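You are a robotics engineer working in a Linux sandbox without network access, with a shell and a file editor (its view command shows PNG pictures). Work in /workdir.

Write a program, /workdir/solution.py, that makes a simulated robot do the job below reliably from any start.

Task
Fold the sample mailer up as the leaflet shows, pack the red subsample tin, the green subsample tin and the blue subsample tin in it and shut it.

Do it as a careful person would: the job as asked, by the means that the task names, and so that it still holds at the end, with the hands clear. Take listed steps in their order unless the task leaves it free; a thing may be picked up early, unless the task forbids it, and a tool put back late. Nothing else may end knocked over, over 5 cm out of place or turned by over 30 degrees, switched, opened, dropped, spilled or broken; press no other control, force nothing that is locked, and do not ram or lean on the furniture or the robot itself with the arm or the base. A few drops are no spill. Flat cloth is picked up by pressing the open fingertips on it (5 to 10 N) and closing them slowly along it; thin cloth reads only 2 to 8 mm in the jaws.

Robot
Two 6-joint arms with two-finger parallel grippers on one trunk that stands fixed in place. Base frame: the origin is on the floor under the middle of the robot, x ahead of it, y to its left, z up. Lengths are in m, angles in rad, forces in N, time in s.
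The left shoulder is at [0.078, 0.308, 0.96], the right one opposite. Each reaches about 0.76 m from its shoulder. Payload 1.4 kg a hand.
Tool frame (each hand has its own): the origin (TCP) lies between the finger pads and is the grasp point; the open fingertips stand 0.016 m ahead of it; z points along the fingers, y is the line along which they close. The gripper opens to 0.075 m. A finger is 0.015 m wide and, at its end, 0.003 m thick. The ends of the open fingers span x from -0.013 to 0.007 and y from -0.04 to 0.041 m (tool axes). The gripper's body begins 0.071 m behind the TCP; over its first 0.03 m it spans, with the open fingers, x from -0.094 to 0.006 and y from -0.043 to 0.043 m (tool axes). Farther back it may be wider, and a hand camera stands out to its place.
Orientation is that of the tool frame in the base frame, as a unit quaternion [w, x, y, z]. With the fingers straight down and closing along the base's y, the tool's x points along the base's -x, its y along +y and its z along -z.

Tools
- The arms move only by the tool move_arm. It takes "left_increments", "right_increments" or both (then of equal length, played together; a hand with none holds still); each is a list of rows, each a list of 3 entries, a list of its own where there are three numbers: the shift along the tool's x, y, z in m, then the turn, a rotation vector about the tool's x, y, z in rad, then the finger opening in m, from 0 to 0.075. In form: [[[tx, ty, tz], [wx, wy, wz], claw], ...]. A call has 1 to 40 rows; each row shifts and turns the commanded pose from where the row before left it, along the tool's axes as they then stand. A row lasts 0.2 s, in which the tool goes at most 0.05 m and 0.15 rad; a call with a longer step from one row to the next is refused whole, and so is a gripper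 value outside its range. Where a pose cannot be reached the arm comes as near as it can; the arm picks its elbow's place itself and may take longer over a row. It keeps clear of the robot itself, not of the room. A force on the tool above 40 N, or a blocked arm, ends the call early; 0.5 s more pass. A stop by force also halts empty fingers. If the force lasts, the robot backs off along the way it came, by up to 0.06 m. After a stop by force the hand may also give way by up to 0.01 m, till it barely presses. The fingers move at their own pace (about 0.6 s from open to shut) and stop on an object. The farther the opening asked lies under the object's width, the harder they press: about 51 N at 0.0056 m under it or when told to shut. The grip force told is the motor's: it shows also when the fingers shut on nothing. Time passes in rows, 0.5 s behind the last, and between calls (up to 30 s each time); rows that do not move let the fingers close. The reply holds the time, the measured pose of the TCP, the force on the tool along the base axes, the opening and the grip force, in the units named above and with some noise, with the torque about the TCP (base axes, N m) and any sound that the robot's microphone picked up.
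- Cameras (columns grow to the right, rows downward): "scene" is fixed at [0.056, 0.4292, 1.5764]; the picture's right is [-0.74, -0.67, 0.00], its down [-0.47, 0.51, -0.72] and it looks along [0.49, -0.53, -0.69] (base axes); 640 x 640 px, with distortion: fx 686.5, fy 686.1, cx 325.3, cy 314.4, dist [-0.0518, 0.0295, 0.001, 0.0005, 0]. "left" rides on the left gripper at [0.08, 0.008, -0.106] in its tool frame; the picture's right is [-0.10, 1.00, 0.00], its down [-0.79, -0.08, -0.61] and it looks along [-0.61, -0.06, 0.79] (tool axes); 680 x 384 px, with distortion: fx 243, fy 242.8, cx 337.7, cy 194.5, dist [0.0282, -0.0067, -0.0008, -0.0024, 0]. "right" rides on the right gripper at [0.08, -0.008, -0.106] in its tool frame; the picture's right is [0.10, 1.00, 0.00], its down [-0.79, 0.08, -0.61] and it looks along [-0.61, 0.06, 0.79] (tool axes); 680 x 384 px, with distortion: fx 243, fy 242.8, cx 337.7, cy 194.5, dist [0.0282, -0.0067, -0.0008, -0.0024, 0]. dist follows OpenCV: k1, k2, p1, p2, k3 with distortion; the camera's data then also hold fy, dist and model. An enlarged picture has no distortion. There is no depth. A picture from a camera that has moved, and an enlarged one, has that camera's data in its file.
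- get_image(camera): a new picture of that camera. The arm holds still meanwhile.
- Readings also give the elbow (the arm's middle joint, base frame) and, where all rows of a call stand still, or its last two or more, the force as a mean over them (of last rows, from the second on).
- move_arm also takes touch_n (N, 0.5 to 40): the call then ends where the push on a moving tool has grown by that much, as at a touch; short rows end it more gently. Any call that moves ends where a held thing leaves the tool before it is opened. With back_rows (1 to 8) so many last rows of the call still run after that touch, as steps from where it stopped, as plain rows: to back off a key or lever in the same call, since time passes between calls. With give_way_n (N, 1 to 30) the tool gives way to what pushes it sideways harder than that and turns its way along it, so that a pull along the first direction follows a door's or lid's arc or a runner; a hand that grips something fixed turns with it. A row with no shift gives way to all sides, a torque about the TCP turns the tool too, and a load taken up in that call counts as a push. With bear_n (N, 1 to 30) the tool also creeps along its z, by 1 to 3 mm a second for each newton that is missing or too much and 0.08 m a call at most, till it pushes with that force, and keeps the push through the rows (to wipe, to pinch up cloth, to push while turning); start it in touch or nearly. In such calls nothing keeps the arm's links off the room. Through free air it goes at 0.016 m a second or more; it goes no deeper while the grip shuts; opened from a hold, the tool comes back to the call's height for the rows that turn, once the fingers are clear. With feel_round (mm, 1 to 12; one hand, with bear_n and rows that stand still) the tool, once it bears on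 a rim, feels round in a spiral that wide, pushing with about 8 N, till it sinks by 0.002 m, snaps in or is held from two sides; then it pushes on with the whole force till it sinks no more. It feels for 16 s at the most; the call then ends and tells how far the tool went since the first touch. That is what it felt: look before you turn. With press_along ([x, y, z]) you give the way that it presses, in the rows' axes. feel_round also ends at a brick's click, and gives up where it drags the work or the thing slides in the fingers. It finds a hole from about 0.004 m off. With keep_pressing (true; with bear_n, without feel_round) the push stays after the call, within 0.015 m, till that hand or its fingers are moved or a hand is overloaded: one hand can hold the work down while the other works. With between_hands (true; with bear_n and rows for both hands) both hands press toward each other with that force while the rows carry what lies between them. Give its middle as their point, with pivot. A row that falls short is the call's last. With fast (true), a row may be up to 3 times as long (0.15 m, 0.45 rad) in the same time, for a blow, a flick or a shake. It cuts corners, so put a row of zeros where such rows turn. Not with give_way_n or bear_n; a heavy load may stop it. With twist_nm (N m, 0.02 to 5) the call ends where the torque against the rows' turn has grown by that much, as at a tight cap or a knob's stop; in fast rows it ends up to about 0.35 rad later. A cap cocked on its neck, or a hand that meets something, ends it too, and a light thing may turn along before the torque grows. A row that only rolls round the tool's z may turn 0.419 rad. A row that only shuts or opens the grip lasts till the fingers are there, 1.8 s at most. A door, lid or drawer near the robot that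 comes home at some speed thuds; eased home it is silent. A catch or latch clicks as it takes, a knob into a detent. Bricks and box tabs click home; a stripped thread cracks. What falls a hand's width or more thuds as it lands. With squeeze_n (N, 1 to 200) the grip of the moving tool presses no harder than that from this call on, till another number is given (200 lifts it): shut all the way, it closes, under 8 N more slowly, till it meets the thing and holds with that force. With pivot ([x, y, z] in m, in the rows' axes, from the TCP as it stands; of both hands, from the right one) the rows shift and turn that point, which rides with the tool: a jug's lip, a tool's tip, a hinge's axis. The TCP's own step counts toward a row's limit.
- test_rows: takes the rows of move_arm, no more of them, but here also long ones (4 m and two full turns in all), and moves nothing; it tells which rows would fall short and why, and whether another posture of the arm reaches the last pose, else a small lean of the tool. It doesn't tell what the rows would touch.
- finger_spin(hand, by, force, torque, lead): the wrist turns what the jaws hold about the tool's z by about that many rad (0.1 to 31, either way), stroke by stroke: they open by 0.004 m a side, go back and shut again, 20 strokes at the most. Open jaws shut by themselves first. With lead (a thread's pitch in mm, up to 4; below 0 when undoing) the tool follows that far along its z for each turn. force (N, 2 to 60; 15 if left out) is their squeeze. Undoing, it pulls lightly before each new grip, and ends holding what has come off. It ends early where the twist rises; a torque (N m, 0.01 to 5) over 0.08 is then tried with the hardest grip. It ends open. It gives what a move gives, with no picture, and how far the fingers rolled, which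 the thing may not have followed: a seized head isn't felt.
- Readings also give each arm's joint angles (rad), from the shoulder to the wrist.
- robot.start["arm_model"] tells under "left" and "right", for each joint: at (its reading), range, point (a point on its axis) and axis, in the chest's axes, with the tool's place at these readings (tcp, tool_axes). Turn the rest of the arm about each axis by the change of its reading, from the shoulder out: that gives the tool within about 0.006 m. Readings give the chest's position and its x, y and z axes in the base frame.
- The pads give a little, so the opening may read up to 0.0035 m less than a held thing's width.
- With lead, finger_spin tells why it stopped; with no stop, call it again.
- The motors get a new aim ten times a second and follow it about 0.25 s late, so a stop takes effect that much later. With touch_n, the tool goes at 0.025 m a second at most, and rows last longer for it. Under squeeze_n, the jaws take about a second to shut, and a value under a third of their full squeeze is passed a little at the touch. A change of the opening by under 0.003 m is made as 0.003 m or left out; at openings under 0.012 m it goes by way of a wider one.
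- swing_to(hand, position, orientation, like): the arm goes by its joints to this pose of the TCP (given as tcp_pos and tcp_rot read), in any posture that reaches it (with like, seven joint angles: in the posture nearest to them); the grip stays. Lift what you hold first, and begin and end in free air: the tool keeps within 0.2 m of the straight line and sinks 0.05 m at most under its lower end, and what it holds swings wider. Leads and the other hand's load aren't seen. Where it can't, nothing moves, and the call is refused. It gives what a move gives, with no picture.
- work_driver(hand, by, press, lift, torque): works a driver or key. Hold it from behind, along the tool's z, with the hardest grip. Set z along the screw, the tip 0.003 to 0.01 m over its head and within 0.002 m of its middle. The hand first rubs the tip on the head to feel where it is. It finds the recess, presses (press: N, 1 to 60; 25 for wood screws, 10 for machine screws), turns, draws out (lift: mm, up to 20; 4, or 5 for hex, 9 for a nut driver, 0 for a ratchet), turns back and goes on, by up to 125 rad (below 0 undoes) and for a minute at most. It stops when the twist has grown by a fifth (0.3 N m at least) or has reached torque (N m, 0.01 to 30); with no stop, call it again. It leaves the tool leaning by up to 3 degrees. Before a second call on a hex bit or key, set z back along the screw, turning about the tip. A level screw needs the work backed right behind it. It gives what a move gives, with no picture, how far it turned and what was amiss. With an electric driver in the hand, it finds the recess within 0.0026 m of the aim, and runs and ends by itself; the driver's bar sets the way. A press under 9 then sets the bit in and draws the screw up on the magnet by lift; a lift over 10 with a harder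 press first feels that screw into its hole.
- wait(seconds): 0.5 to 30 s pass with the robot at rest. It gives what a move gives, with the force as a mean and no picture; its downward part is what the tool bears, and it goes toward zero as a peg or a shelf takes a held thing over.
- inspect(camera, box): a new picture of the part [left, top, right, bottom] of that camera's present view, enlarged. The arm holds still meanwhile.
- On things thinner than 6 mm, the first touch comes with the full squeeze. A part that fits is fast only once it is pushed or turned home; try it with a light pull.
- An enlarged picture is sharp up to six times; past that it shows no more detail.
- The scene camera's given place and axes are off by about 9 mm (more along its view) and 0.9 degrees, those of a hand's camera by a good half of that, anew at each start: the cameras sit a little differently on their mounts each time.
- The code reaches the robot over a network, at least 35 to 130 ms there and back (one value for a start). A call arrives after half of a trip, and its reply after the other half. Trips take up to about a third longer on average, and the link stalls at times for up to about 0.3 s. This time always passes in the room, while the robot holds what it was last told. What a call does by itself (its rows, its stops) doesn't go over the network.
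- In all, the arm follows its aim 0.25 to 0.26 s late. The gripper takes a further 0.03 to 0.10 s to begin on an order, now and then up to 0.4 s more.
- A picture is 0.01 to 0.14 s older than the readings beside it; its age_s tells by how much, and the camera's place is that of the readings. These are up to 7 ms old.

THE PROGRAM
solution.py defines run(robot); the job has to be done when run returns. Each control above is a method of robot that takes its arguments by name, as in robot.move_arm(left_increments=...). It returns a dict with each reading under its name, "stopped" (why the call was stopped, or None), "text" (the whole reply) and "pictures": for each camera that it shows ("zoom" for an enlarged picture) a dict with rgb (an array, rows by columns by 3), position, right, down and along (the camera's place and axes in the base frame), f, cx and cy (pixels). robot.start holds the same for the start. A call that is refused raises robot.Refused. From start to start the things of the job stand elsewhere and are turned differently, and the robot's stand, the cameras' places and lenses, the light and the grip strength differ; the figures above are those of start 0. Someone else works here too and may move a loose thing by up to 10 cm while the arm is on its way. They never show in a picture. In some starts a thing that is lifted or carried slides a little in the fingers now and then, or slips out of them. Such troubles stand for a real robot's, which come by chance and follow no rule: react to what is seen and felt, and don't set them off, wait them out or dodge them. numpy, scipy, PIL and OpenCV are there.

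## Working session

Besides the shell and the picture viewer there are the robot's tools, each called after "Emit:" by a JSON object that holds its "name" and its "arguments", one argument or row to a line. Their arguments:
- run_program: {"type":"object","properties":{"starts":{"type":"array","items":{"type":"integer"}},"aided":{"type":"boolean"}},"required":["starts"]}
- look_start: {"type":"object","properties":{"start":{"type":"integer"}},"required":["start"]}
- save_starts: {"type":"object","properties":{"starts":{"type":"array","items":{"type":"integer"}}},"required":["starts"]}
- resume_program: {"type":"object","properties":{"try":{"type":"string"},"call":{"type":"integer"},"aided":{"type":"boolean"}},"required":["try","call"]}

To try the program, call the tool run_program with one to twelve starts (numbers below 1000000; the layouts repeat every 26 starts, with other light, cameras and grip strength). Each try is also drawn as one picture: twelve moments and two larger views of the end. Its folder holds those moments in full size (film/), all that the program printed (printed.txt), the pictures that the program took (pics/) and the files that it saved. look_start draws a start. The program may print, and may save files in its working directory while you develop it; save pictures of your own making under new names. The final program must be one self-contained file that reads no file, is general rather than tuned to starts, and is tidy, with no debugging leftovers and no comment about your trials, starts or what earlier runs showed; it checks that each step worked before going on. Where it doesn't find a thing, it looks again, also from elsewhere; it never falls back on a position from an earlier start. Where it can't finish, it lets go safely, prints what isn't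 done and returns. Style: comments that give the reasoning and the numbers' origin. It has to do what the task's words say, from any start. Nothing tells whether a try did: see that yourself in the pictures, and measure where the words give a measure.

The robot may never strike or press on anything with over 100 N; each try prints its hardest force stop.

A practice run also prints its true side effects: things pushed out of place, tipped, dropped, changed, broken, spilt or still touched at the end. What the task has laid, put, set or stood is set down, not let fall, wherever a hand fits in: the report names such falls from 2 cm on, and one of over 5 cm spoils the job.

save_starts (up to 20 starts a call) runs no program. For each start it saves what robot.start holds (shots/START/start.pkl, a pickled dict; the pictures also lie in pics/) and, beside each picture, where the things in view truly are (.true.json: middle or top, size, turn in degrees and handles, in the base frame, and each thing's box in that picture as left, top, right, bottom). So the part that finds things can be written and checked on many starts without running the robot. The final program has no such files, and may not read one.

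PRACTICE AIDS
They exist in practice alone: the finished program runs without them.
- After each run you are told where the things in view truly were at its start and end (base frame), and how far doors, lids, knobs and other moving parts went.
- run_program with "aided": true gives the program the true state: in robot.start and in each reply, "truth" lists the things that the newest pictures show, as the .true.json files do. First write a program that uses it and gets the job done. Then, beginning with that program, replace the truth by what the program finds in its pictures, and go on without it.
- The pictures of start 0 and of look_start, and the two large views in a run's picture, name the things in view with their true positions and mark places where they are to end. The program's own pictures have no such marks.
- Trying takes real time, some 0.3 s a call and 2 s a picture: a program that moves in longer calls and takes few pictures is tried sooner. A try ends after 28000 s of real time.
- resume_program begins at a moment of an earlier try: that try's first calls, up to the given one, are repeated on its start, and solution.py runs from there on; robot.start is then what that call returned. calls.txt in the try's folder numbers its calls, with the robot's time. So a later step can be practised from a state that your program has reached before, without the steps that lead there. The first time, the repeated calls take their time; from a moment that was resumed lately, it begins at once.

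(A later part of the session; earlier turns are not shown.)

```bash
cd /workdir; cat src/a_arm.py
```

```text
import itertools
import math
from collections import Counter
from contextlib import suppress

import cv2
import numpy as np
from scipy.spatial.transform import Rotation

HANDS = ("left", "right")
OTHER = {"left": "right", "right": "left"}
TABLE = 0.740                        # height of the table top (m)
TIP = 0.016                          # the fingertips stand this far ahead of the TCP (m)
DOWN = np.diag([-1.0, 1.0, -1.0])    # fingers straight down, closing along the base's y
UP = np.array([0.0, 0.0, 1.0])


class Trouble(Exception):
    """A step cannot be done, or did not work."""


class OutOfReach(Trouble):
    """A pose lies beyond the arm's joints. Nothing has moved."""


def turn(vector):
    """Rotation matrix of a rotation vector (rad)."""
    return cv2.Rodrigues(np.asarray(vector, float))[0]


def rot(axis, degrees):
    """Rotation matrix about 'x', 'y', 'z' or a unit vector."""
    axis = np.eye(3)["xyz".index(axis)] if isinstance(axis, str) else np.asarray(axis, float)
    return turn(axis * math.radians(degrees))


def rotvec(matrix):
    return Rotation.from_matrix(matrix).as_rotvec()


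def skew(vector):
    """The matrix that takes the cross product with this vector from the left."""
    x, y, z = vector
    return np.array([[0, -z, y], [z, 0, -x], [-y, x, 0]])


def unit(vector):
    return vector / np.linalg.norm(vector, axis=-1, keepdims=True)


def sin(degrees):
    return math.sin(math.radians(degrees))


def cos(degrees):
    return math.cos(math.radians(degrees))


def wrap(degrees):
    return (degrees + 180) % 360 - 180


# ---------------------------------------------------------------- the arms

# Measured on this type of arm, per joint from the shoulder out.
PLAY = np.array([7.3, 24.0, 18.9, 21.0, 17.0, 16.0]) * 1e-3     # friction leaves a joint this far short (rad)
SAG = np.array([-0.9, 4.4, 0.9, 2.5, -1.3, -2.2]) * 1e-3        # its steady offset from the command (rad)
GAIN = np.array([80.0, 80.0, 80.0, 10.0, 10.0, 10.0])           # motor stiffness (N m / rad)
FLEX = np.radians([0.06, 0.051, 0.073, 0.41, 0.44, 0.4])        # give behind the encoder (rad / N m)
BACKLASH = np.radians([-0.157, -0.112, -0.029, -0.038, -0.093, -0.046])

# What differs anew each time, with its spread: six joint zeros, the camera's
# shift and turn on its mount, and the shift and turn of the arm's foot.
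CAL_SPREAD = np.r_[0.02, 0.02, 0.02, 0.07, 0.03, 0.04, [0.008] * 3, [0.008] * 3,
                   0.015, 0.006, 0.006, 0.006, 0.015, 0.002]


class Aim:
    """Where a hand is to be: the point between its fingertips, its axes, its
    opening, and the force that it is to put on what it touches."""

    def __init__(self, tip, axes, opening, push=(0, 0, 0)):
        self.tip, self.axes, self.opening = np.array(tip, float), axes, opening
        self.push = np.array(push, float)

    def but(self, **changes):
        return Aim(**{**vars(self), **changes})

    def shifted(self, by):
        return self.but(tip=self.tip + by)

    def drawn_back(self, distance):
        return self.shifted(-distance * self.axes[:, 2])

    def toward(self, other, share):
        return Aim(self.tip + share * (other.tip - self.tip),
                   self.axes @ turn(share * rotvec(self.axes.T @ other.axes)),
                   self.opening + share * (other.opening - self.opening),
                   self.push + share * (other.push - self.push))


class Arm:
    """One arm: its kinematics as read, and the corrections that give its true pose."""

    JOINTS = [0, 1, 3, 4, 5, 6]     # the third entry of the readings is a fixed dummy

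    def __init__(self, start, hand):
        self.hand = hand
        self.side = 1 if hand == "right" else -1
        model = start["arm_model"][hand]
        chest, origin = np.array(start["chest axes"], float).T, np.array(start["chest position"])
        self.zero = np.array(model["at"])[self.JOINTS]
        self.low, self.high = np.array(model["range"])[self.JOINTS].T
        self.points = np.array(model["point"])[self.JOINTS] @ chest.T + origin
        self.joint_axes = unit(np.array(model["axis"])[self.JOINTS] @ chest.T)
        self.tcp0 = chest @ model["tcp"] + origin
        self.axes0 = Rotation.from_matrix(chest @ np.array(model["tool_axes"]).T).as_matrix()
        self.foot = self.points[0]
        self.cal = np.zeros(18)
        self.sag = SAG.copy()
        self.lead = np.zeros(6)     # side of its play on which each joint lies, -1 to 1
        self.load = np.zeros(6)     # joint torques that the intended push takes
        self.extra = np.zeros(6)    # further torques, learnt from how far the hand lags
        self.read(start)
        self.rest_here(self.width)

    def chain(self, q):
        """TCP, tool axes, Jacobian and joint points of the ideal arm."""
        R, shift = np.eye(3), np.zeros(3)
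        axes, points = np.empty((6, 3)), np.empty((6, 3))
        for i in range(6):
            axes[i], points[i] = R @ self.joint_axes[i], R @ self.points[i] + shift
            R = R @ turn(self.joint_axes[i] * (q[i] - self.zero[i]))
            shift = points[i] - R @ self.points[i]
        tcp = R @ self.tcp0 + shift
        return tcp, R @ self.axes0, np.vstack([np.cross(axes, tcp - points).T, axes.T]), points

    def solve(self, tcp, axes, q, bounds=(-np.inf, np.inf)):
        """Joint angles of the ideal arm for a pose, starting from q, and the miss (m, degrees).

        Where a joint is at its bound, the fingertips keep their place and the hand leans.
        """
        q, (low, high) = np.clip(q, *bounds), bounds
        for _ in range(40):
            at, now, jacobian, _ = self.chain(q)
            error = np.r_[tcp - at + TIP * (axes - now)[:, 2], 0.02 * rotvec(axes @ now.T)]
            jacobian = np.r_[jacobian[:3] - skew(TIP * now[:, 2]) @ jacobian[3:], 0.02 * jacobian[3:]]
            for _ in range(3):
                step = np.linalg.solve(jacobian.T @ jacobian + 1e-6 * np.eye(6), jacobian.T @ error)
                stuck = (q <= low) & (step < 0) | (q >= high) & (step > 0)
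                if not stuck.any():
                    break
                jacobian[:, stuck] = 0
            if np.abs(step).max() < 3e-5:
                break
            q = np.clip(q + step * min(1, 0.3 / np.abs(step).max()), low, high)
        return q, np.linalg.norm(error[:3]), math.degrees(np.linalg.norm(error[3:]) / 0.02)

    def bend(self, q):
        """True minus read joint angles: zeros, backlash, and flex under weight and push."""
        tcp, axes, jacobian, points = self.chain(q)
        centres = np.array([points[1], points[1:3].mean(0), points[2:4].mean(0), points[4], points[5],
                            tcp + axes @ [-0.035, 0, -0.09]])
        mass = np.array([0, 1.2, 1.0, 0.4, 0.4, 0.7])       # rough link masses (kg)
        moment = np.cumsum((mass[:, None] * centres)[::-1], 0)[::-1] - np.cumsum(mass[::-1])[::-1, None] * points
        weight = (np.cross(moment, -9.81 * UP) * jacobian[3:].T).sum(1)
        return self.cal[:6] + BACKLASH * self.lead + FLEX * (weight - self.load)

    def place(self, q_true):
        """True fingertip point and tool axes for true joint angles."""
        tcp, axes, _, _ = self.chain(q_true)
        tilt = turn(self.cal[15:])
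        return tilt @ (tcp + TIP * axes[:, 2] - self.foot) + self.foot + self.cal[12:15], tilt @ axes

    def posture(self, aim, q, margin=0.04, lean=12):
        """Read joint angles that truly bring the hand to an aim, if need be leaning by so many degrees."""
        back = turn(-self.cal[15:])
        axes = back @ aim.axes
        tcp = back @ (aim.tip - self.foot - self.cal[12:15]) + self.foot - TIP * axes[:, 2]
        low, high = self.low + margin, self.high - margin
        low[2] = 0.41 + margin      # near a straight elbow the motors read their own friction as a force stop
        high[3] -= 0.045            # and there the arm model's 6 mm of error make this much at the wrist
        bend = self.bend(q)
        q, miss, self.leant = self.solve(tcp, axes, q + bend, (low + bend, high + bend))
        if miss > 0.0015 or self.leant > lean:
            raise OutOfReach(f"the {self.hand} hand cannot reach {np.round(aim.tip, 3)}")
        return q - self.bend(q)

    def reaches(self, aims, margin=0.06, elbow=0.0):
        """Whether the hand gets to all aims with the elbow bent by so much. Under 0.8 rad it steers badly."""
        q = self.q
        for aim in aims:
            try:
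                q = self.posture(aim, q, margin, lean=0.5)
            except OutOfReach:
                return False
            if q[2] < elbow:
                return False
        return True

    def leaning_back(self, point, lean):
        """Tool axes over a point, the camera toward the shoulder and the hand leaning that way."""
        return rot("z", math.degrees(math.atan2(*(point - self.foot)[1::-1]))) @ rot("y", -lean) @ DOWN

    def pose_in(self, reply):
        w, x, y, z = reply[self.hand + "_tcp_rot"]
        return np.array(reply[self.hand + "_tcp_pos"]), Rotation.from_quat([x, y, z, w]).as_matrix()

    def read(self, reply):
        self.read_pose = self.pose_in(reply)
        self.q_read = self.solve(*self.read_pose, np.array(reply[self.hand + "_joint angles"])[self.JOINTS])[0]
        self.width = reply[self.hand + "_gripper_width"]
        self.grip = reply[self.hand + "_gripper_force"]
        self.force = np.array(reply[self.hand + "_ft_force"])
        self.tip, self.axes = self.place(self.q_read + self.bend(self.q_read))

    def rest_here(self, opening):
        """Take the present pose as command and aim."""
        self.command, self.q = self.read_pose, self.q_read.copy()
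        self.aim = Aim(self.tip, self.axes, opening)

    def command_for(self, aim):
        """The pose to command so that the soft joints come to rest at the aim.

        Each joint is led by its play in the direction in which it moves, and
        by the deflection that the wanted push takes.
        """
        q = self.posture(aim, self.q)
        _, axes, jacobian, points = self.chain(q)
        self.lead = np.clip(self.lead + (q - self.q) * 8 / PLAY, -1, 1)
        self.load = jacobian.T @ np.r_[aim.push, np.cross(TIP * axes[:, 2], aim.push)] + self.extra
        self.load *= min(1, 0.135 / max(np.abs(self.load / GAIN).max(), 1e-9))     # more lag reads as a blocked arm
        self.q, self.aim = q, aim
        self.play = PLAY.copy()     # the shoulder's friction grows with the reach
        self.play[1] += 0.058 * (np.linalg.norm((points[5] - points[1])[:2]) - 0.35)
        return self.chain(q + self.lead * self.play - self.sag + self.load / GAIN)[:2]

    def effort(self, torques):
        """The force at the fingertips that joint torques stand for (N)."""
        return np.linalg.lstsq(self.chain(self.q)[2].T, torques, rcond=1e-3)[0][:3]

    def learn(self, most):
        """Lean on harder by what the hand lags, up to a force of most newtons."""
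        self.extra = self.extra + 0.8 * GAIN * (self.q - self.q_read)
        self.extra *= min(1, most / max(np.linalg.norm(self.effort(self.extra)), 1e-6))

    def nudge(self):
        """A command that takes the joints that stuck short of the aim the rest of the way."""
        error = self.q - self.q_read
        way = np.sign(error)
        centre = self.q - self.sag + self.load / GAIN
        now = self.solve(*self.command, self.q)[0]
        held = way * (now - centre + error)
        new = np.where(np.abs(error) > np.r_[1, 1, 1, 3, 3, 5] * 1e-3,
                       centre + way * np.maximum(0.9 * self.play, held), now)
        self.lead = np.clip((new - centre) / self.play, -1, 1)
        return self.chain(new)[:2]


class Rig:
    """Moves both arms through aims given in true coordinates."""

    def __init__(self, robot):
        self.robot = robot
        self.arms = {hand: Arm(robot.start, hand) for hand in HANDS}
        self.clicks = 0         # how many have been heard
        self.adrift = set()     # the hands whose commanded pose is not known

    def send(self, poses, **options):
        """Play commanded poses (per hand a list of TCP, axes, opening). Returns why it stopped, or None."""
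        rows, ends = {hand: [] for hand in poses}, {hand: [] for hand in poses}
        now = {hand: self.arms[hand].command for hand in poses}
        for step in zip(*poses.values()):
            step = dict(zip(poses, step))
            spin = {hand: rotvec(now[hand][1].T @ step[hand][1]) for hand in poses}
            parts = max(math.ceil(max(np.linalg.norm(step[hand][0] - now[hand][0]) / 0.049,
                                      np.linalg.norm(spin[hand]) / 0.148, 1)) for hand in poses)
            for hand, (tcp, _, opening) in step.items():
                shift = (tcp - now[hand][0]) / parts
                for _ in range(parts):
                    at, axes = now[hand]
                    rows[hand].append([(axes.T @ shift).tolist(), (spin[hand] / parts).tolist(),
                                       float(np.clip(opening, 0, 0.075))])
                    now[hand] = at + shift, axes @ turn(spin[hand] / parts)
                    ends[hand].append(now[hand])
        for first in range(0, len(next(iter(rows.values()))), 40):
            reply = self.robot.move_arm(**{hand + "_increments": rows[hand][first:first + 40] for hand in rows},
                                        **options)
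            for hand in rows:
                self.arms[hand].command = ends[hand][first:first + 40][-1]
            for arm in self.arms.values():
                arm.read(reply)
            self.clicks += str(reply.get("heard")).count("click")
            stop = "an arm fell short of its way" if any("out of reach" in key for key in reply) else reply["stopped"]
            if stop:
                # Any stop makes both arms let up, so the one that only held on has to bear down again.
                holding = {hand: arm.aim for hand, arm in self.arms.items() if hand not in rows and arm.aim.push.any()}
                self.adrift = set(HANDS)
                self.anchor(HANDS)
                if "left the tool" not in stop:
                    raise Trouble(stop)
                if holding:
                    self.move(holding)
                return stop
        return None

    def anchor(self, hands):
        """Rows count from the commanded pose, which a stop leaves unknown. A swing to where the hand is sets it anew."""
        for arm in (self.arms[hand] for hand in hands if hand in self.adrift):
            arm.rest_here(arm.aim.opening)
            with suppress(self.robot.Refused):
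                self.robot.swing_to(hand=arm.hand, position=arm.command[0].tolist(), like=np.insert(arm.q, 2, 0).tolist(),
                                    orientation=np.roll(Rotation.from_matrix(arm.command[1]).as_quat(), 1).tolist())
                self.adrift.remove(arm.hand)

    def move(self, paths, step=0.03, swing=0.12, hold=0, leaning=False, **options):
        """Go through each hand's aims in straight lines, the hands in step."""
        paths = {hand: path if isinstance(path, list) else [path] for hand, path in paths.items()}
        before = {hand: dict(vars(self.arms[hand])) for hand in paths}
        poses, length = {hand: [] for hand in paths}, max(map(len, paths.values()))
        try:
            for i in range(length):
                legs = {hand: (self.arms[hand].aim, path[min(i, len(path) - 1)]) for hand, path in paths.items()}
                count = max(math.ceil(max(np.linalg.norm(b.tip - a.tip) / step,
                                          np.linalg.norm(rotvec(a.axes.T @ b.axes)) / swing,
                                          np.linalg.norm(b.push - a.push) / 2.5, 1) - 1e-6) for a, b in legs.values())
                marks = list(range(1, count + 1))
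                if i == length - 1 and any(np.linalg.norm(b.tip - a.tip) > 0.013 * count for a, b in legs.values()):
                    marks[-1:] = count - 0.4, count - 0.1, count    # stopped abruptly, the arm overshoots and sticks there
                for hand, (a, b) in legs.items():
                    for k in marks:
                        aim = a.toward(b, k / count)
                        if not leaning:
                            self.arms[hand].extra = before[hand]["extra"] * (1 - k / count) * (i == 0)
                        poses[hand].append(self.arms[hand].command_for(aim) + (aim.opening,))
        except OutOfReach:
            for hand in paths:
                vars(self.arms[hand]).update(before[hand])
            raise
        return self.send({hand: path + path[-1:] * hold for hand, path in poses.items()}, **options)

    def follow(self, hand, path, most=6.0, within=0.006, **options):
        """Keep a hand to a path against an uncertain load: sideways it gives 8 mm for each newton."""
        arm = self.arms[hand]
        for aim in path:
            for _ in range(3):
                stop = self.move({hand: aim}, leaning=True, **options)
                if stop:
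                    return stop
                miss = np.linalg.norm(arm.tip - aim.tip)
                arm.learn(most)
                if miss < within:
                    break
        return None

    def crank(self, hand, path, first, last, lead=10.0, most=4.0, **options):
        """Swing a flap along path(angle), never aiming more than lead degrees ahead of the hand.

        A soft arm that aims far ahead cuts the corner and slips off the flap.
        Returns the angle that the hand has got to.
        """
        arm = self.arms[hand]
        angles = np.arange(first, last + lead, 2.0)
        tips = np.array([path(angle).tip for angle in angles])
        now, stalled = first, 0
        while now < last - 3 and stalled < 5:
            if self.move({hand: path(min(now + lead, last))}, step=0.008, leaning=True, **options):
                break
            arm.learn(most)
            reached = angles[np.linalg.norm(tips - arm.tip, axis=1).argmin()]
            now, stalled = max(now, reached), 0 if reached > now else stalled + 1
        return now

    def travel(self, goals, hold=0):
        """Go to far aims through free air, joint by joint, which never runs into a joint's end."""
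        self.anchor(goals)
        paths = {}
        ends = {hand: self.arms[hand].posture(goal, self.arms[hand].q) for hand, goal in goals.items()}
        count = max(math.ceil(np.abs((ends[hand] - self.arms[hand].q) / [0.1, 0.1, 0.12, 0.13, 0.12, 0.12]).max())
                    for hand in goals)
        for hand, goal in goals.items():
            arm = self.arms[hand]
            between = [arm.q + (ends[hand] - arm.q) * k / count for k in range(1, count)]
            paths[hand] = [Aim(*arm.place(q + arm.bend(q)), goal.opening) for q in between] + [goal]
        starts = {hand: self.arms[hand].q for hand in goals}
        if not self.move(paths, step=0.1, swing=0.3, hold=hold):
            for hand, start in starts.items():      # no two arms sag alike: learn it from the joints that moved
                arm = self.arms[hand]
                arm.sag = arm.sag + 0.2 * np.clip(arm.q_read - arm.q, -0.03, 0.03) * (np.abs(arm.q - start) > 0.02)

    def jaws(self, hand, opening, rows=3, **options):
        """Work the fingers and leave the arm's command as it is."""
        arm = self.arms[hand]
        arm.aim = arm.aim.but(opening=opening)
        return self.send({hand: [arm.command + (opening,)] * rows}, **options)

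    def settle(self, *hands):
        """Take up what friction has left of the way to the aim, to about a millimetre."""
        for _ in range(2):
            arms = [self.arms[hand] for hand in hands]
            poses = {arm.hand: [arm.nudge() + (arm.aim.opening,)] for arm in arms
                     if np.linalg.norm(arm.tip - arm.aim.tip) > 0.001}
            if poses:
                self.send(poses)
```

```bash
cd /workdir; cp -r src old/src_141; sed -n 1,380p src/e_hands.py
```

```text
# ---------------------------------------------------------------- folding
#
# Card springs back. Measured on this mailer, a crease that was bent to 38, 75, 108, 136 and 160
# degrees comes to rest at 13, 32, 54, 69 and 84, and some 9 degrees further if it was held there for
# five seconds. So every fold is overbent. A long crease takes up to 0.25 N m while the whole mailer
# slides under 0.2 N, so one hand always holds it down. The hands' leans and spins in the tables
# below lie midway in the corridors where they clear the card, the table and each other.

def jaw_line(axes, way):
    """The direction from the middle of the jaws to the finger that lies more to this way."""
    return axes[:, 1] * np.sign(axes[:, 1] @ way)


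def fork(mailer, axes, depth, push, u, opening):
    """The aim that has the near one of two open fingers depth mm under the front wall's edge."""
    tip = mailer.on("front", u, -109.3, -1.4) + depth / 1000 * axes[:, 2]
    lowest = TABLE - 0.001 + 0.006 * abs(axes[2, 0]) + 0.0025 * abs(axes[2, 1])     # grazing the table
    tip -= axes[:, 2] * max(0, lowest - tip[2]) / -axes[2, 2]
    return Aim(tip + jaw_line(axes, mailer.axes[:, 1]) * opening / 2, axes, opening, push)


def astride(mailer, side, point, lean_u, lean_v, opening, finger, push=(0, 0, 0)):
    """The aim that has the outer (1) or inner (-1) finger at a point of a side flap."""
    axes = mailer.hand(0, side * lean_u, lean_v)
    return Aim(point - finger * jaw_line(axes, side * mailer.axes[:, 0]) * opening / 2, axes, opening, push)


# The middles of the flat blank's outer panels (mm).
PRESS_SPOTS = [(0, -80), (0, 232)] + mirrored([(113, -78), (182, 0), (113, 78), (104, 165)])


class Folder:
    """The two hands' moves on the mailer. Each starts and ends where the hands can see it."""

    def __init__(self, robot):
        self.robot, self.rig = robot, Rig(robot)
        self.arms = self.rig.arms
        self.home = Mailer([0.40, -0.03, TABLE], -90)   # where the mailer is to stand
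        self.mailer = None                              # how it was last seen
        self.edge = None                                # x of the table's front edge
        self.holder = None                              # the hand that holds it down
        self.latched = set()
        self.grey = {hand: table_tint([View(robot.start["pictures"][hand])]) for hand in HANDS}

    # -- looking and holding

    def station(self, hand):
        """Where a hand waits: out of the way, with the whole mailer beside the fingers in its picture."""
        side, square = self.arms[hand].side, Mailer(self.home.centre, -90)
        return Aim(square.at(side * 255, -70, 185), square.hand(-side * 10, side * 10, -5), 0.02)

    def stand_back(self, *hands):
        goals = {hand: self.station(hand) for hand in hands
                 if np.linalg.norm(self.arms[hand].aim.tip - self.station(hand).tip) > 0.002}
        if goals:
            self.rig.travel(goals, hold=1)

    def see(self, hand, points=None):
        """Take a hand camera's picture. Given points, it is enlarged to frame them."""
        arm, start = self.arms[hand], self.robot.start
        if points is None:
            picture = self.robot.get_image(camera=hand)["pictures"][hand]
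        else:       # the first picture tells how the camera sits on the hand, and so where the points will show
            box = Sight(arm, start["pictures"][hand], arm.pose_in(start)).view.box_round(points)
            picture = self.robot.inspect(camera=hand, box=box)["pictures"]["zoom"]
        return Sight(arm, picture, arm.read_pose, [hull for each in self.arms.values() for hull in hand_hulls(each, each is arm)])

    def evidence(self, sight):
        return Evidence(sight.view, sight.free, self.grey[sight.arm.hand])

    def look(self, expected=(), stay=()):
        """Measure the mailer anew. The angles just worked on are sought widely about the expected ones."""
        self.stand_back(*(hand for hand in HANDS if hand != self.holder and hand not in stay))
        fit = self.measure(self.mailer.folded(dict(expected)), dict(expected))
        self.mailer = fit.mailer(fit.x)
        return self.mailer

    def measure(self, guess, expected):
        """Fit the mailer to both cameras' pictures. A right fit has over 75 percent of its edges on
        edges in the pictures, a wrong one mostly under 62; then the mailer is sought up to 0.15 m around."""
        fixed = [f"{hand} {part}" for hand in self.latched for part in ("outer", "top", "inner", "front ear", "back ear")]
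        around = [(0, 0, 0), (0, 0, 25), (0, 0, -25)] + [(80 * cos(way), 80 * sin(way), 0) for way in range(0, 360, 60)]
        for starts in (around[:1], around):
            starts, fits = [Mailer(guess.at(u, v, 0), guess.yaw + yaw, guess.angles) for u, v, yaw in starts], []
            evidence = [self.evidence(self.see(hand, np.array([start.corners() for start in starts]))) for hand in HANDS]
            for start in starts:
                fits.append(Fit(evidence, start, expected if len(starts) == 1 else PANELS, fixed).run())
                if fits[-1].agreement() > 0.72:
                    return fits[-1]
        best = max(fits, key=lambda fit: fit.top)
        if best.agreement() < 0.6:
            raise Trouble("the mailer is not seen")
        return best

    def press_down(self, u, v, lean_u, lean_v, opening, force):
        """Pin the flat card to the table with the left fingertips."""
        mailer, axes = self.mailer, self.mailer.hand(-90, lean_u, lean_v)
        touch = Aim(mailer.at(u, v, 2.8 + 6 * abs(axes[2, 0]) + 2.5 * abs(axes[2, 1])), axes, opening)
        if not self.holder:
            self.rig.travel({"left": touch.shifted(0.06 * UP)})
        elif np.linalg.norm(self.arms["left"].aim.tip - touch.tip) > 0.008:
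            self.lift_holder(touch.shifted(0.035 * UP), step=0.01)
        else:
            return
        self.rig.move({"left": touch.shifted(0.007 * UP)}, step=0.008)
        self.rig.settle("left")
        self.rig.move({"left": [touch, touch.but(push=-force * UP)]}, step=0.005)
        self.holder = "left"

    def lift_holder(self, *path, step=0.02):
        hand, self.holder = self.holder, None
        eased = self.arms[hand].aim.but(push=(0, 0, 0))
        self.rig.move({hand: [eased, eased.shifted(0.007 * UP), *path]}, step=step)

    def hold_wall(self, hand, upright=88):
        """Pinch the front wall, stand it up, draw the mailer home and press the wall on the table."""
        if self.holder == hand:
            return self.mailer
        self.let_go()
        side, mailer = self.arms[hand].side, self.mailer

        def pinch(angle, opening=0.0, force=0, height=39, place=mailer):
            axes = rot(place.axes[:, 0], 90 - angle) @ place.hand(side * 90, side * 38)
            return Aim(place.folded({"front": angle}).on("front", side * 56, -51.5 - height), axes, opening, -force * UP)

        # Leaning by over 28 degrees, the hand would come close to the robot's shelf.
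        angle = max(mailer.angles["front"], 62)
        astride_it = pinch(angle, 0.044).but(tip=pinch(mailer.angles["front"], height=48).tip)
        self.rig.travel({hand: astride_it.drawn_back(0.05)})
        self.rig.move({hand: astride_it.drawn_back(0.02)}, step=0.015)
        self.rig.settle(hand)
        self.rig.move({hand: astride_it.drawn_back(-0.012)}, step=0.008)
        self.rig.settle(hand)
        self.rig.move({hand: [pinch(angle, 0.02), pinch(angle)]}, hold=4, squeeze_n=200)
        self.holder = hand
        if np.linalg.norm(mailer.centre - self.home.centre) > 0.008 or abs(mailer.yaw - self.home.yaw) > 3:
            self.rig.move({hand: pinch(angle, place=self.home)}, step=0.01, swing=0.04)
            self.mailer = mailer.placed(self.home)
        self.rig.move({hand: [pinch(to, force=force, place=self.mailer) for to, force in
                              ((angle, 4), ((angle + upright) / 2, 8), (upright, 10), (upright, 18))]}, swing=0.06)
        return self.look({"front": upright})

    def let_go(self):
        """Take the holding hand, if any, off the front wall."""
        if not self.holder:
            return
        hand, self.holder = self.holder, None
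        eased = self.arms[hand].aim.but(push=(0, 0, 0))
        opened = eased.but(opening=0.028)
        self.rig.move({hand: eased})
        self.rig.move({hand: opened}, hold=1)
        self.rig.move({hand: [opened.shifted(0.05 * UP),
                              opened.shifted(self.mailer.axes @ [0.12 * self.arms[hand].side, -0.03, 0.07])]})
        if self.latched:
            self.look()
        else:       # the wall springs outward and pushes the mailer back off the outer finger
            self.mailer = Mailer(self.mailer.at(0, 18, 0), self.mailer.yaw, self.mailer.angles)
            self.look({"front": 60})

    def back_off(self):
        """After a mishap, take all load off, open the fingers and draw both hands out the way they point."""
        self.holder = None
        # Leaning apart comes first: the robot refuses any other move of two hands that are very close.
        loose = {hand: Aim(arm.tip, rot("x", 5 * arm.side) @ arm.axes, min(max(arm.width + 0.012, 0.025), 0.075))
                 for hand, arm in self.arms.items() if np.linalg.norm(arm.tip - self.station(hand).tip) > 0.02}
        for distance in (0, 0.025, 0.06):
            for hand, aim in loose.items():
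                with suppress(Trouble, self.robot.Refused):
                    self.rig.move({hand: aim.drawn_back(distance)}, hold=1, squeeze_n=200)

    # -- the flat blank

    def slide(self, goal):
        """Press both hands on the blank and take it as far toward a pose as one stroke can.

        Fingertips grip card little better than the table does. The blank follows them by some
        85 percent, and turns only if they are far apart and each on a small panel.
        """
        mailer = self.mailer

        def way(hand, spot, share):
            arm, aims = self.arms[hand], []
            for part in np.linspace(0, share, 6):
                tip = mailer.toward(goal, part).at(*spot, 3.5)
                lean = np.interp(np.linalg.norm((tip - arm.foot)[:2]), (0.42, 0.62), (0, 34))
                aims.append(Aim(tip, rot("x", arm.side * 10) @ arm.leaning_back(tip, lean), 0))
            return aims

        def can_go(hand, aims):
            lifted = [aim.shifted(0.04 * UP) for aim in (aims[0], aims[-1])]
            return (min(aim.tip[0] for aim in aims) > max(self.edge + 0.03, 0.29)
                    and self.arms[hand].reaches([lifted[0], *aims[::5], lifted[1]], 0.1))

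        def gap(pair):
            return min(left.tip[1] - right.tip[1] for left, right in zip(*pair))

        for share in (1, 0.7, 0.5, 0.35, 0.2):
            ways = [[aims for aims in (way(hand, spot, share) for spot in PRESS_SPOTS) if can_go(hand, aims)]
                    for hand in HANDS]
            pair = max(itertools.product(*ways), key=gap, default=None)
            if pair and gap(pair) > 0.19:
                break
        else:
            raise Trouble("the blank lies out of reach")
        ways = dict(zip(HANDS, pair))
        self.rig.travel({hand: aims[0].shifted(0.04 * UP) for hand, aims in ways.items()})
        self.rig.move({hand: [aims[0].shifted(0.008 * UP), aims[0], aims[0].but(push=-8 * UP)]
                       for hand, aims in ways.items()}, step=0.008)
        self.rig.move({hand: [aim.but(push=-8 * UP + 3 * unit(drag + 1e-9)) for aim, drag in
                              zip(aims, np.gradient([aim.tip for aim in aims], axis=0))]
                       for hand, aims in ways.items()}, step=0.012)
        self.rig.move({hand: [aims[-1], aims[-1].shifted(0.04 * UP)] for hand, aims in ways.items()})
        self.mailer = mailer.toward(goal, 0.85 * share)
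        self.look()

    def pry(self, hand, heel, way, spin, span, top, late_force):
        """Stand a flat flap's edge off the table, so that a finger fits under it.

        One finger pins the card beside the crease, the other bears on the flap's cut
        edge, and the hand tips back over the first.
        """
        mailer = self.mailer
        way, upright = mailer.axes @ [*way, 0.0], mailer.hand(spin)
        toe, wide = np.sign(upright[:, 1] @ way), span + 8

        def aim(lean, force=0, z=2.8, span=span, opening=wide):
            axes = rot(np.cross(way, UP), lean) @ upright
            tip = mailer.at(*heel, z + 2.5 * max(0, sin(lean))) + toe * span / 2000 * axes[:, 1]
            return Aim(tip, axes, opening / 1000, -force * UP)

        level = -2.3    # the outer finger stands on the table, a card's thickness lower
        self.rig.travel({hand: aim(level, z=50, span=wide)})
        self.rig.move({hand: aim(level, z=12, span=wide)})
        self.rig.settle(hand)
        self.rig.move({hand: [aim(level, span=wide), aim(level, 14, span=wide)]}, step=0.005)
        self.rig.move({hand: aim(level, 14, opening=0)}, hold=5, squeeze_n=12)
        self.rig.move({hand: [aim(20, 16, span=span - 4, opening=0),
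                              aim(top, late_force, span=span - 4, opening=0)]}, swing=0.05)
        self.rig.move({hand: aim(top, late_force, span=span - 4)}, hold=3, squeeze_n=200)
        self.rig.move({hand: [aim(top, z=3, span=wide), aim(top / 2, z=30, span=wide), aim(0, z=60, span=wide)]})

    def pry_side(self, hand):
        side = self.arms[hand].side
        self.pry(hand, (side * 157, -24), (side, 0), 0, 58, 38, 11)
        self.look({f"{hand} inner": 12})

    def pry_front(self):
        self.pry("right", (35, -42), (0, -1), 90, 67, 22, 18)
        self.look({"front": 7})

    def low_front(self):
        """The front wall's angle for a finger that is to get under it. Small ones are seen up to 6 degrees too large."""
        return max(self.mailer.angles["front"] - 6, 5)

    def crack_back(self):
        """Pin the back wall and lift the base by its front wall, which leaves the back wall at 30 degrees."""
        mailer = self.mailer
        self.press_down(-45, 85, -22, 0, 0.03, 20)
        across, back = mailer.axes[:, 0], mailer.axes[:, 1]
        axes, hinge = mailer.hand(90, 8, -25), mailer.at(0, 51.5, 1.4)

        def lift(angle, front, effort=1):
            tilted, tilt = mailer.folded({"front": front}), rot(across, -angle)
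            tilted.frames["base"] = tilt @ mailer.axes, hinge + tilt @ (mailer.at(0, 0, 1.4) - hinge)
            edge = tilted.on("front", 65, -109.3)
            inward = unit(mailer.at(65, 51.5, 0) - edge)
            push = np.interp(angle, (25, 60), (2.5, 0.8)) * inward + np.interp(angle, (10, 30), (2.2, 1.2)) * np.cross(across, inward)
            return fork(tilted, axes, 19, effort * push, 65, 0.04)

        front = self.low_front()
        under = lift(0, front, 0)
        before = under.shifted(-0.012 * back)
        self.rig.travel({"right": before.shifted(0.05 * UP)})
        self.rig.move({"right": before.shifted(0.006 * UP)})
        self.rig.settle("right")
        self.rig.move({"right": [before, under]}, step=0.004)
        path = [under.but(push=2 * back), lift(0, max(front + 5, 15)), lift(3, max(front + 6, 22))]
        self.rig.follow("right", path + [lift(angle, 22) for angle in (10, 20, 30, 40, 50, 60, 73)], most=2.5, within=0.005, step=0.008)
        self.robot.wait(seconds=2)
        out = lift(30, front, 0)
        self.rig.move({"right": [lift(72, 20, 0), lift(50, 15, 0), out, out.shifted(-0.025 * back),
                                 out.shifted(0.05 * UP - 0.025 * back)]}, step=0.02)
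        self.stand_back("right")
        # Bent like this, the blank would lie as well on its lid: the left hand puts the base down.
        self.press_down(-40, 25, -27, 0, 0.036, 22)
        self.look({"back": 26, "front": 10})

    # -- front and back wall

    def raise_front(self):
        """Hook a finger under the front wall and swing it to 104 degrees; it comes to rest at 50."""
        mailer = self.mailer
        self.press_down(-40, 25, -27, 0, 0.036, 22)
        back, first, opening = mailer.axes[:, 1], self.low_front(), 0.026

        def swing(angle, effort=1):
            bent = mailer.folded({"front": angle})
            room = bent.on("front", 40, -109.3)[0] - 0.235      # between the hand's camera and the robot's shelf
            axes = mailer.hand(90, np.interp(angle, (40, 90), (12, 28)), -np.interp(room, (0.04, 0.085), (20, 40)))
            push = effort * bent.frame("front")[0] @ [0, np.interp(angle, (20, 50), (1.5, 0)),
                                                      np.interp(angle, (first, first + 10, first + 40), (1.5, 3.5, 3.2))]
            at_edge = fork(bent, axes, np.interp(angle, (10, 50), (8, 10)), push, 40, opening)
            on_face = Aim(bent.on("front", 40, -99.5, -1.4) + jaw_line(axes, back) * opening / 2, axes, opening, push)
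            return at_edge.toward(on_face, np.interp(angle, (40, 55), (0, 1)))

        under = swing(first, 0)
        before = under.shifted(-0.014 * back)
        self.rig.travel({"right": before.shifted(0.07 * UP)})
        self.rig.move({"right": before.shifted(0.006 * UP)})
        self.rig.settle("right")
        self.rig.move({"right": [before, under, under.but(push=1.5 * back)]}, step=0.004)
        if self.rig.crank("right", swing, first, 50) > 40:
            self.rig.crank("right", swing, 50, 104, lead=16)
            self.rig.move({"right": [swing(angle, 0) for angle in (90, 70, 55)]}, step=0.015)
        out = swing(40, 0)
        self.rig.move({"right": [out, out.shifted(-0.015 * back), out.shifted(0.04 * UP - 0.015 * back)]}, step=0.015)
        self.look({"front": 50})

    def raise_back(self):
        """Swing the back wall over by the lid's right wing and press it flat, so that it rests upright."""
        self.press_down(-30, -2, -18, -11, 0.0, 20)
        mailer = self.look()
        across, back = mailer.axes[:, 0], mailer.axes[:, 1]
        angles = (30, 42, 54, 66, 78, 89, 110, 150)

        def by_wing(angle, opening=0.0, moment=0.17, down=None):
            # The wing is pinched 126 mm from the crease. Past upright the hand also keeps the mailer down.
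            sweep = np.interp(angle, angles, (-5, 3, 10, 20, 32, 35, 35, 35))
            wing = np.interp(angle, angles, (28, 26, 22, 15, 5, -3, -6, -22))
            bent = mailer.folded({"back": angle, "right wing": wing})
            push = (bent.normal("back") * moment / 0.126 if down is None else
                    -down * UP - back * (moment / 0.126 + down * cos(angle)) / sin(angle))
            axes = rot(across, angle - 90) @ rot(UP, -wing) @ mailer.hand(90, 90 - sweep)
            return Aim(bent.on("right wing", 94, 177.5), axes, opening, push)

        first = mailer.angles["back"]
        pinch = by_wing(first, 0.046, 0)
        round_it = pinch.shifted(-np.interp(first, (30, 70), (0.013, 0)) * mailer.normal("back"))
        self.rig.travel({"right": round_it.shifted(0.05 * across + 0.06 * UP)})
        self.rig.move({"right": round_it.shifted(0.05 * across)})
        self.rig.settle("right")
        self.rig.move({"right": round_it}, step=0.01)
        self.rig.move({"right": pinch.but(opening=0.02)})
        self.rig.move({"right": pinch.but(opening=0)}, squeeze_n=10, hold=4)
        self.rig.follow("right", [by_wing(angle) for angle in angles[1:6] if angle > first + 4], step=0.012, most=2)
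        self.rig.move({"right": by_wing(89)}, squeeze_n=200, hold=3, leaning=True)
        self.rig.move({"right": by_wing(89, down=10)}, leaning=True)
        self.lift_holder(*(Aim(mailer.at(*place), mailer.hand(-90, *lean), 0) for place, lean in (
            ((-40, -12, 70), (-18, -11)), ((-200, -40, 90), (-18, -5)), ((-215, 40, 110), (-15, 8)))), step=0.03)
        self.rig.move({"right": [by_wing(angle, 0, moment, down) for angle, down, moment in (
            (98, 10, 0.18), (108, 8, 0.19), (120, 6, 0.19), (140, 4.5, 0.24))]}, step=0.008, leaning=True)
        seen = self.look({"back": 135, "right wing": -15}, stay=HANDS)
        if seen.angles["back"] < 115:
            raise Trouble("the back wall did not come over")

        def on_wall(angle, force=0, gap=0):
            # Pressed straight down, the fingertips would slide down the wall's slope to the crease.
            tip = seen.folded({"back": angle}).on("back", -45, 96.5, -1.4 - gap) + 0.003 * UP
            return Aim(tip, seen.hand(-90, -25, 3), 0, -force * UP - min(0.4 * force, 3.4) * back)

        near = on_wall(134, gap=8)
        way_in = [near.shifted(0.04 * UP + 0.01 * back - 0.1 * across), near.shifted(0.02 * UP + 0.01 * back), near]
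        self.rig.move({"left": way_in})
        self.rig.move({"left": [on_wall(136), on_wall(140, 7)]}, step=0.005)
        for angle, force in ((150, 13), (157, 18), (163, 22)):
            self.rig.move({"left": on_wall(angle, force), "right": by_wing(150, 0, 0.08, 1.5)}, step=0.004)
        self.robot.wait(seconds=8)
        self.rig.move({"left": [on_wall(152, 6), on_wall(140, 4)],
                       "right": [by_wing(146, 0, 0.1, 2), by_wing(138, 0, 0.15, 3)]}, step=0.006)
        self.rig.move({"left": [on_wall(136), *way_in[::-1], Aim(seen.at(-240, 20, 110), seen.hand(-90, -20), 0)]}, step=0.02)
        self.rig.move({"right": [by_wing(angle, 0, moment, down) for angle, down, moment in (
            (134, 3, 0.16), (120, 5, 0.12), (105, 7, 0.06), (94, 7, 0), (94, 0, 0))]}, step=0.012)
        opened = by_wing(94, 0.04, 0)
        self.rig.move({"right": opened}, hold=2)
        out = opened.drawn_back(0.04)
        self.rig.move({"right": [out, out.shifted(0.06 * across - 0.03 * back)]})
        self.look({"back": 91, "right wing": 0, "left back ear": -20, "right back ear": -20})
```

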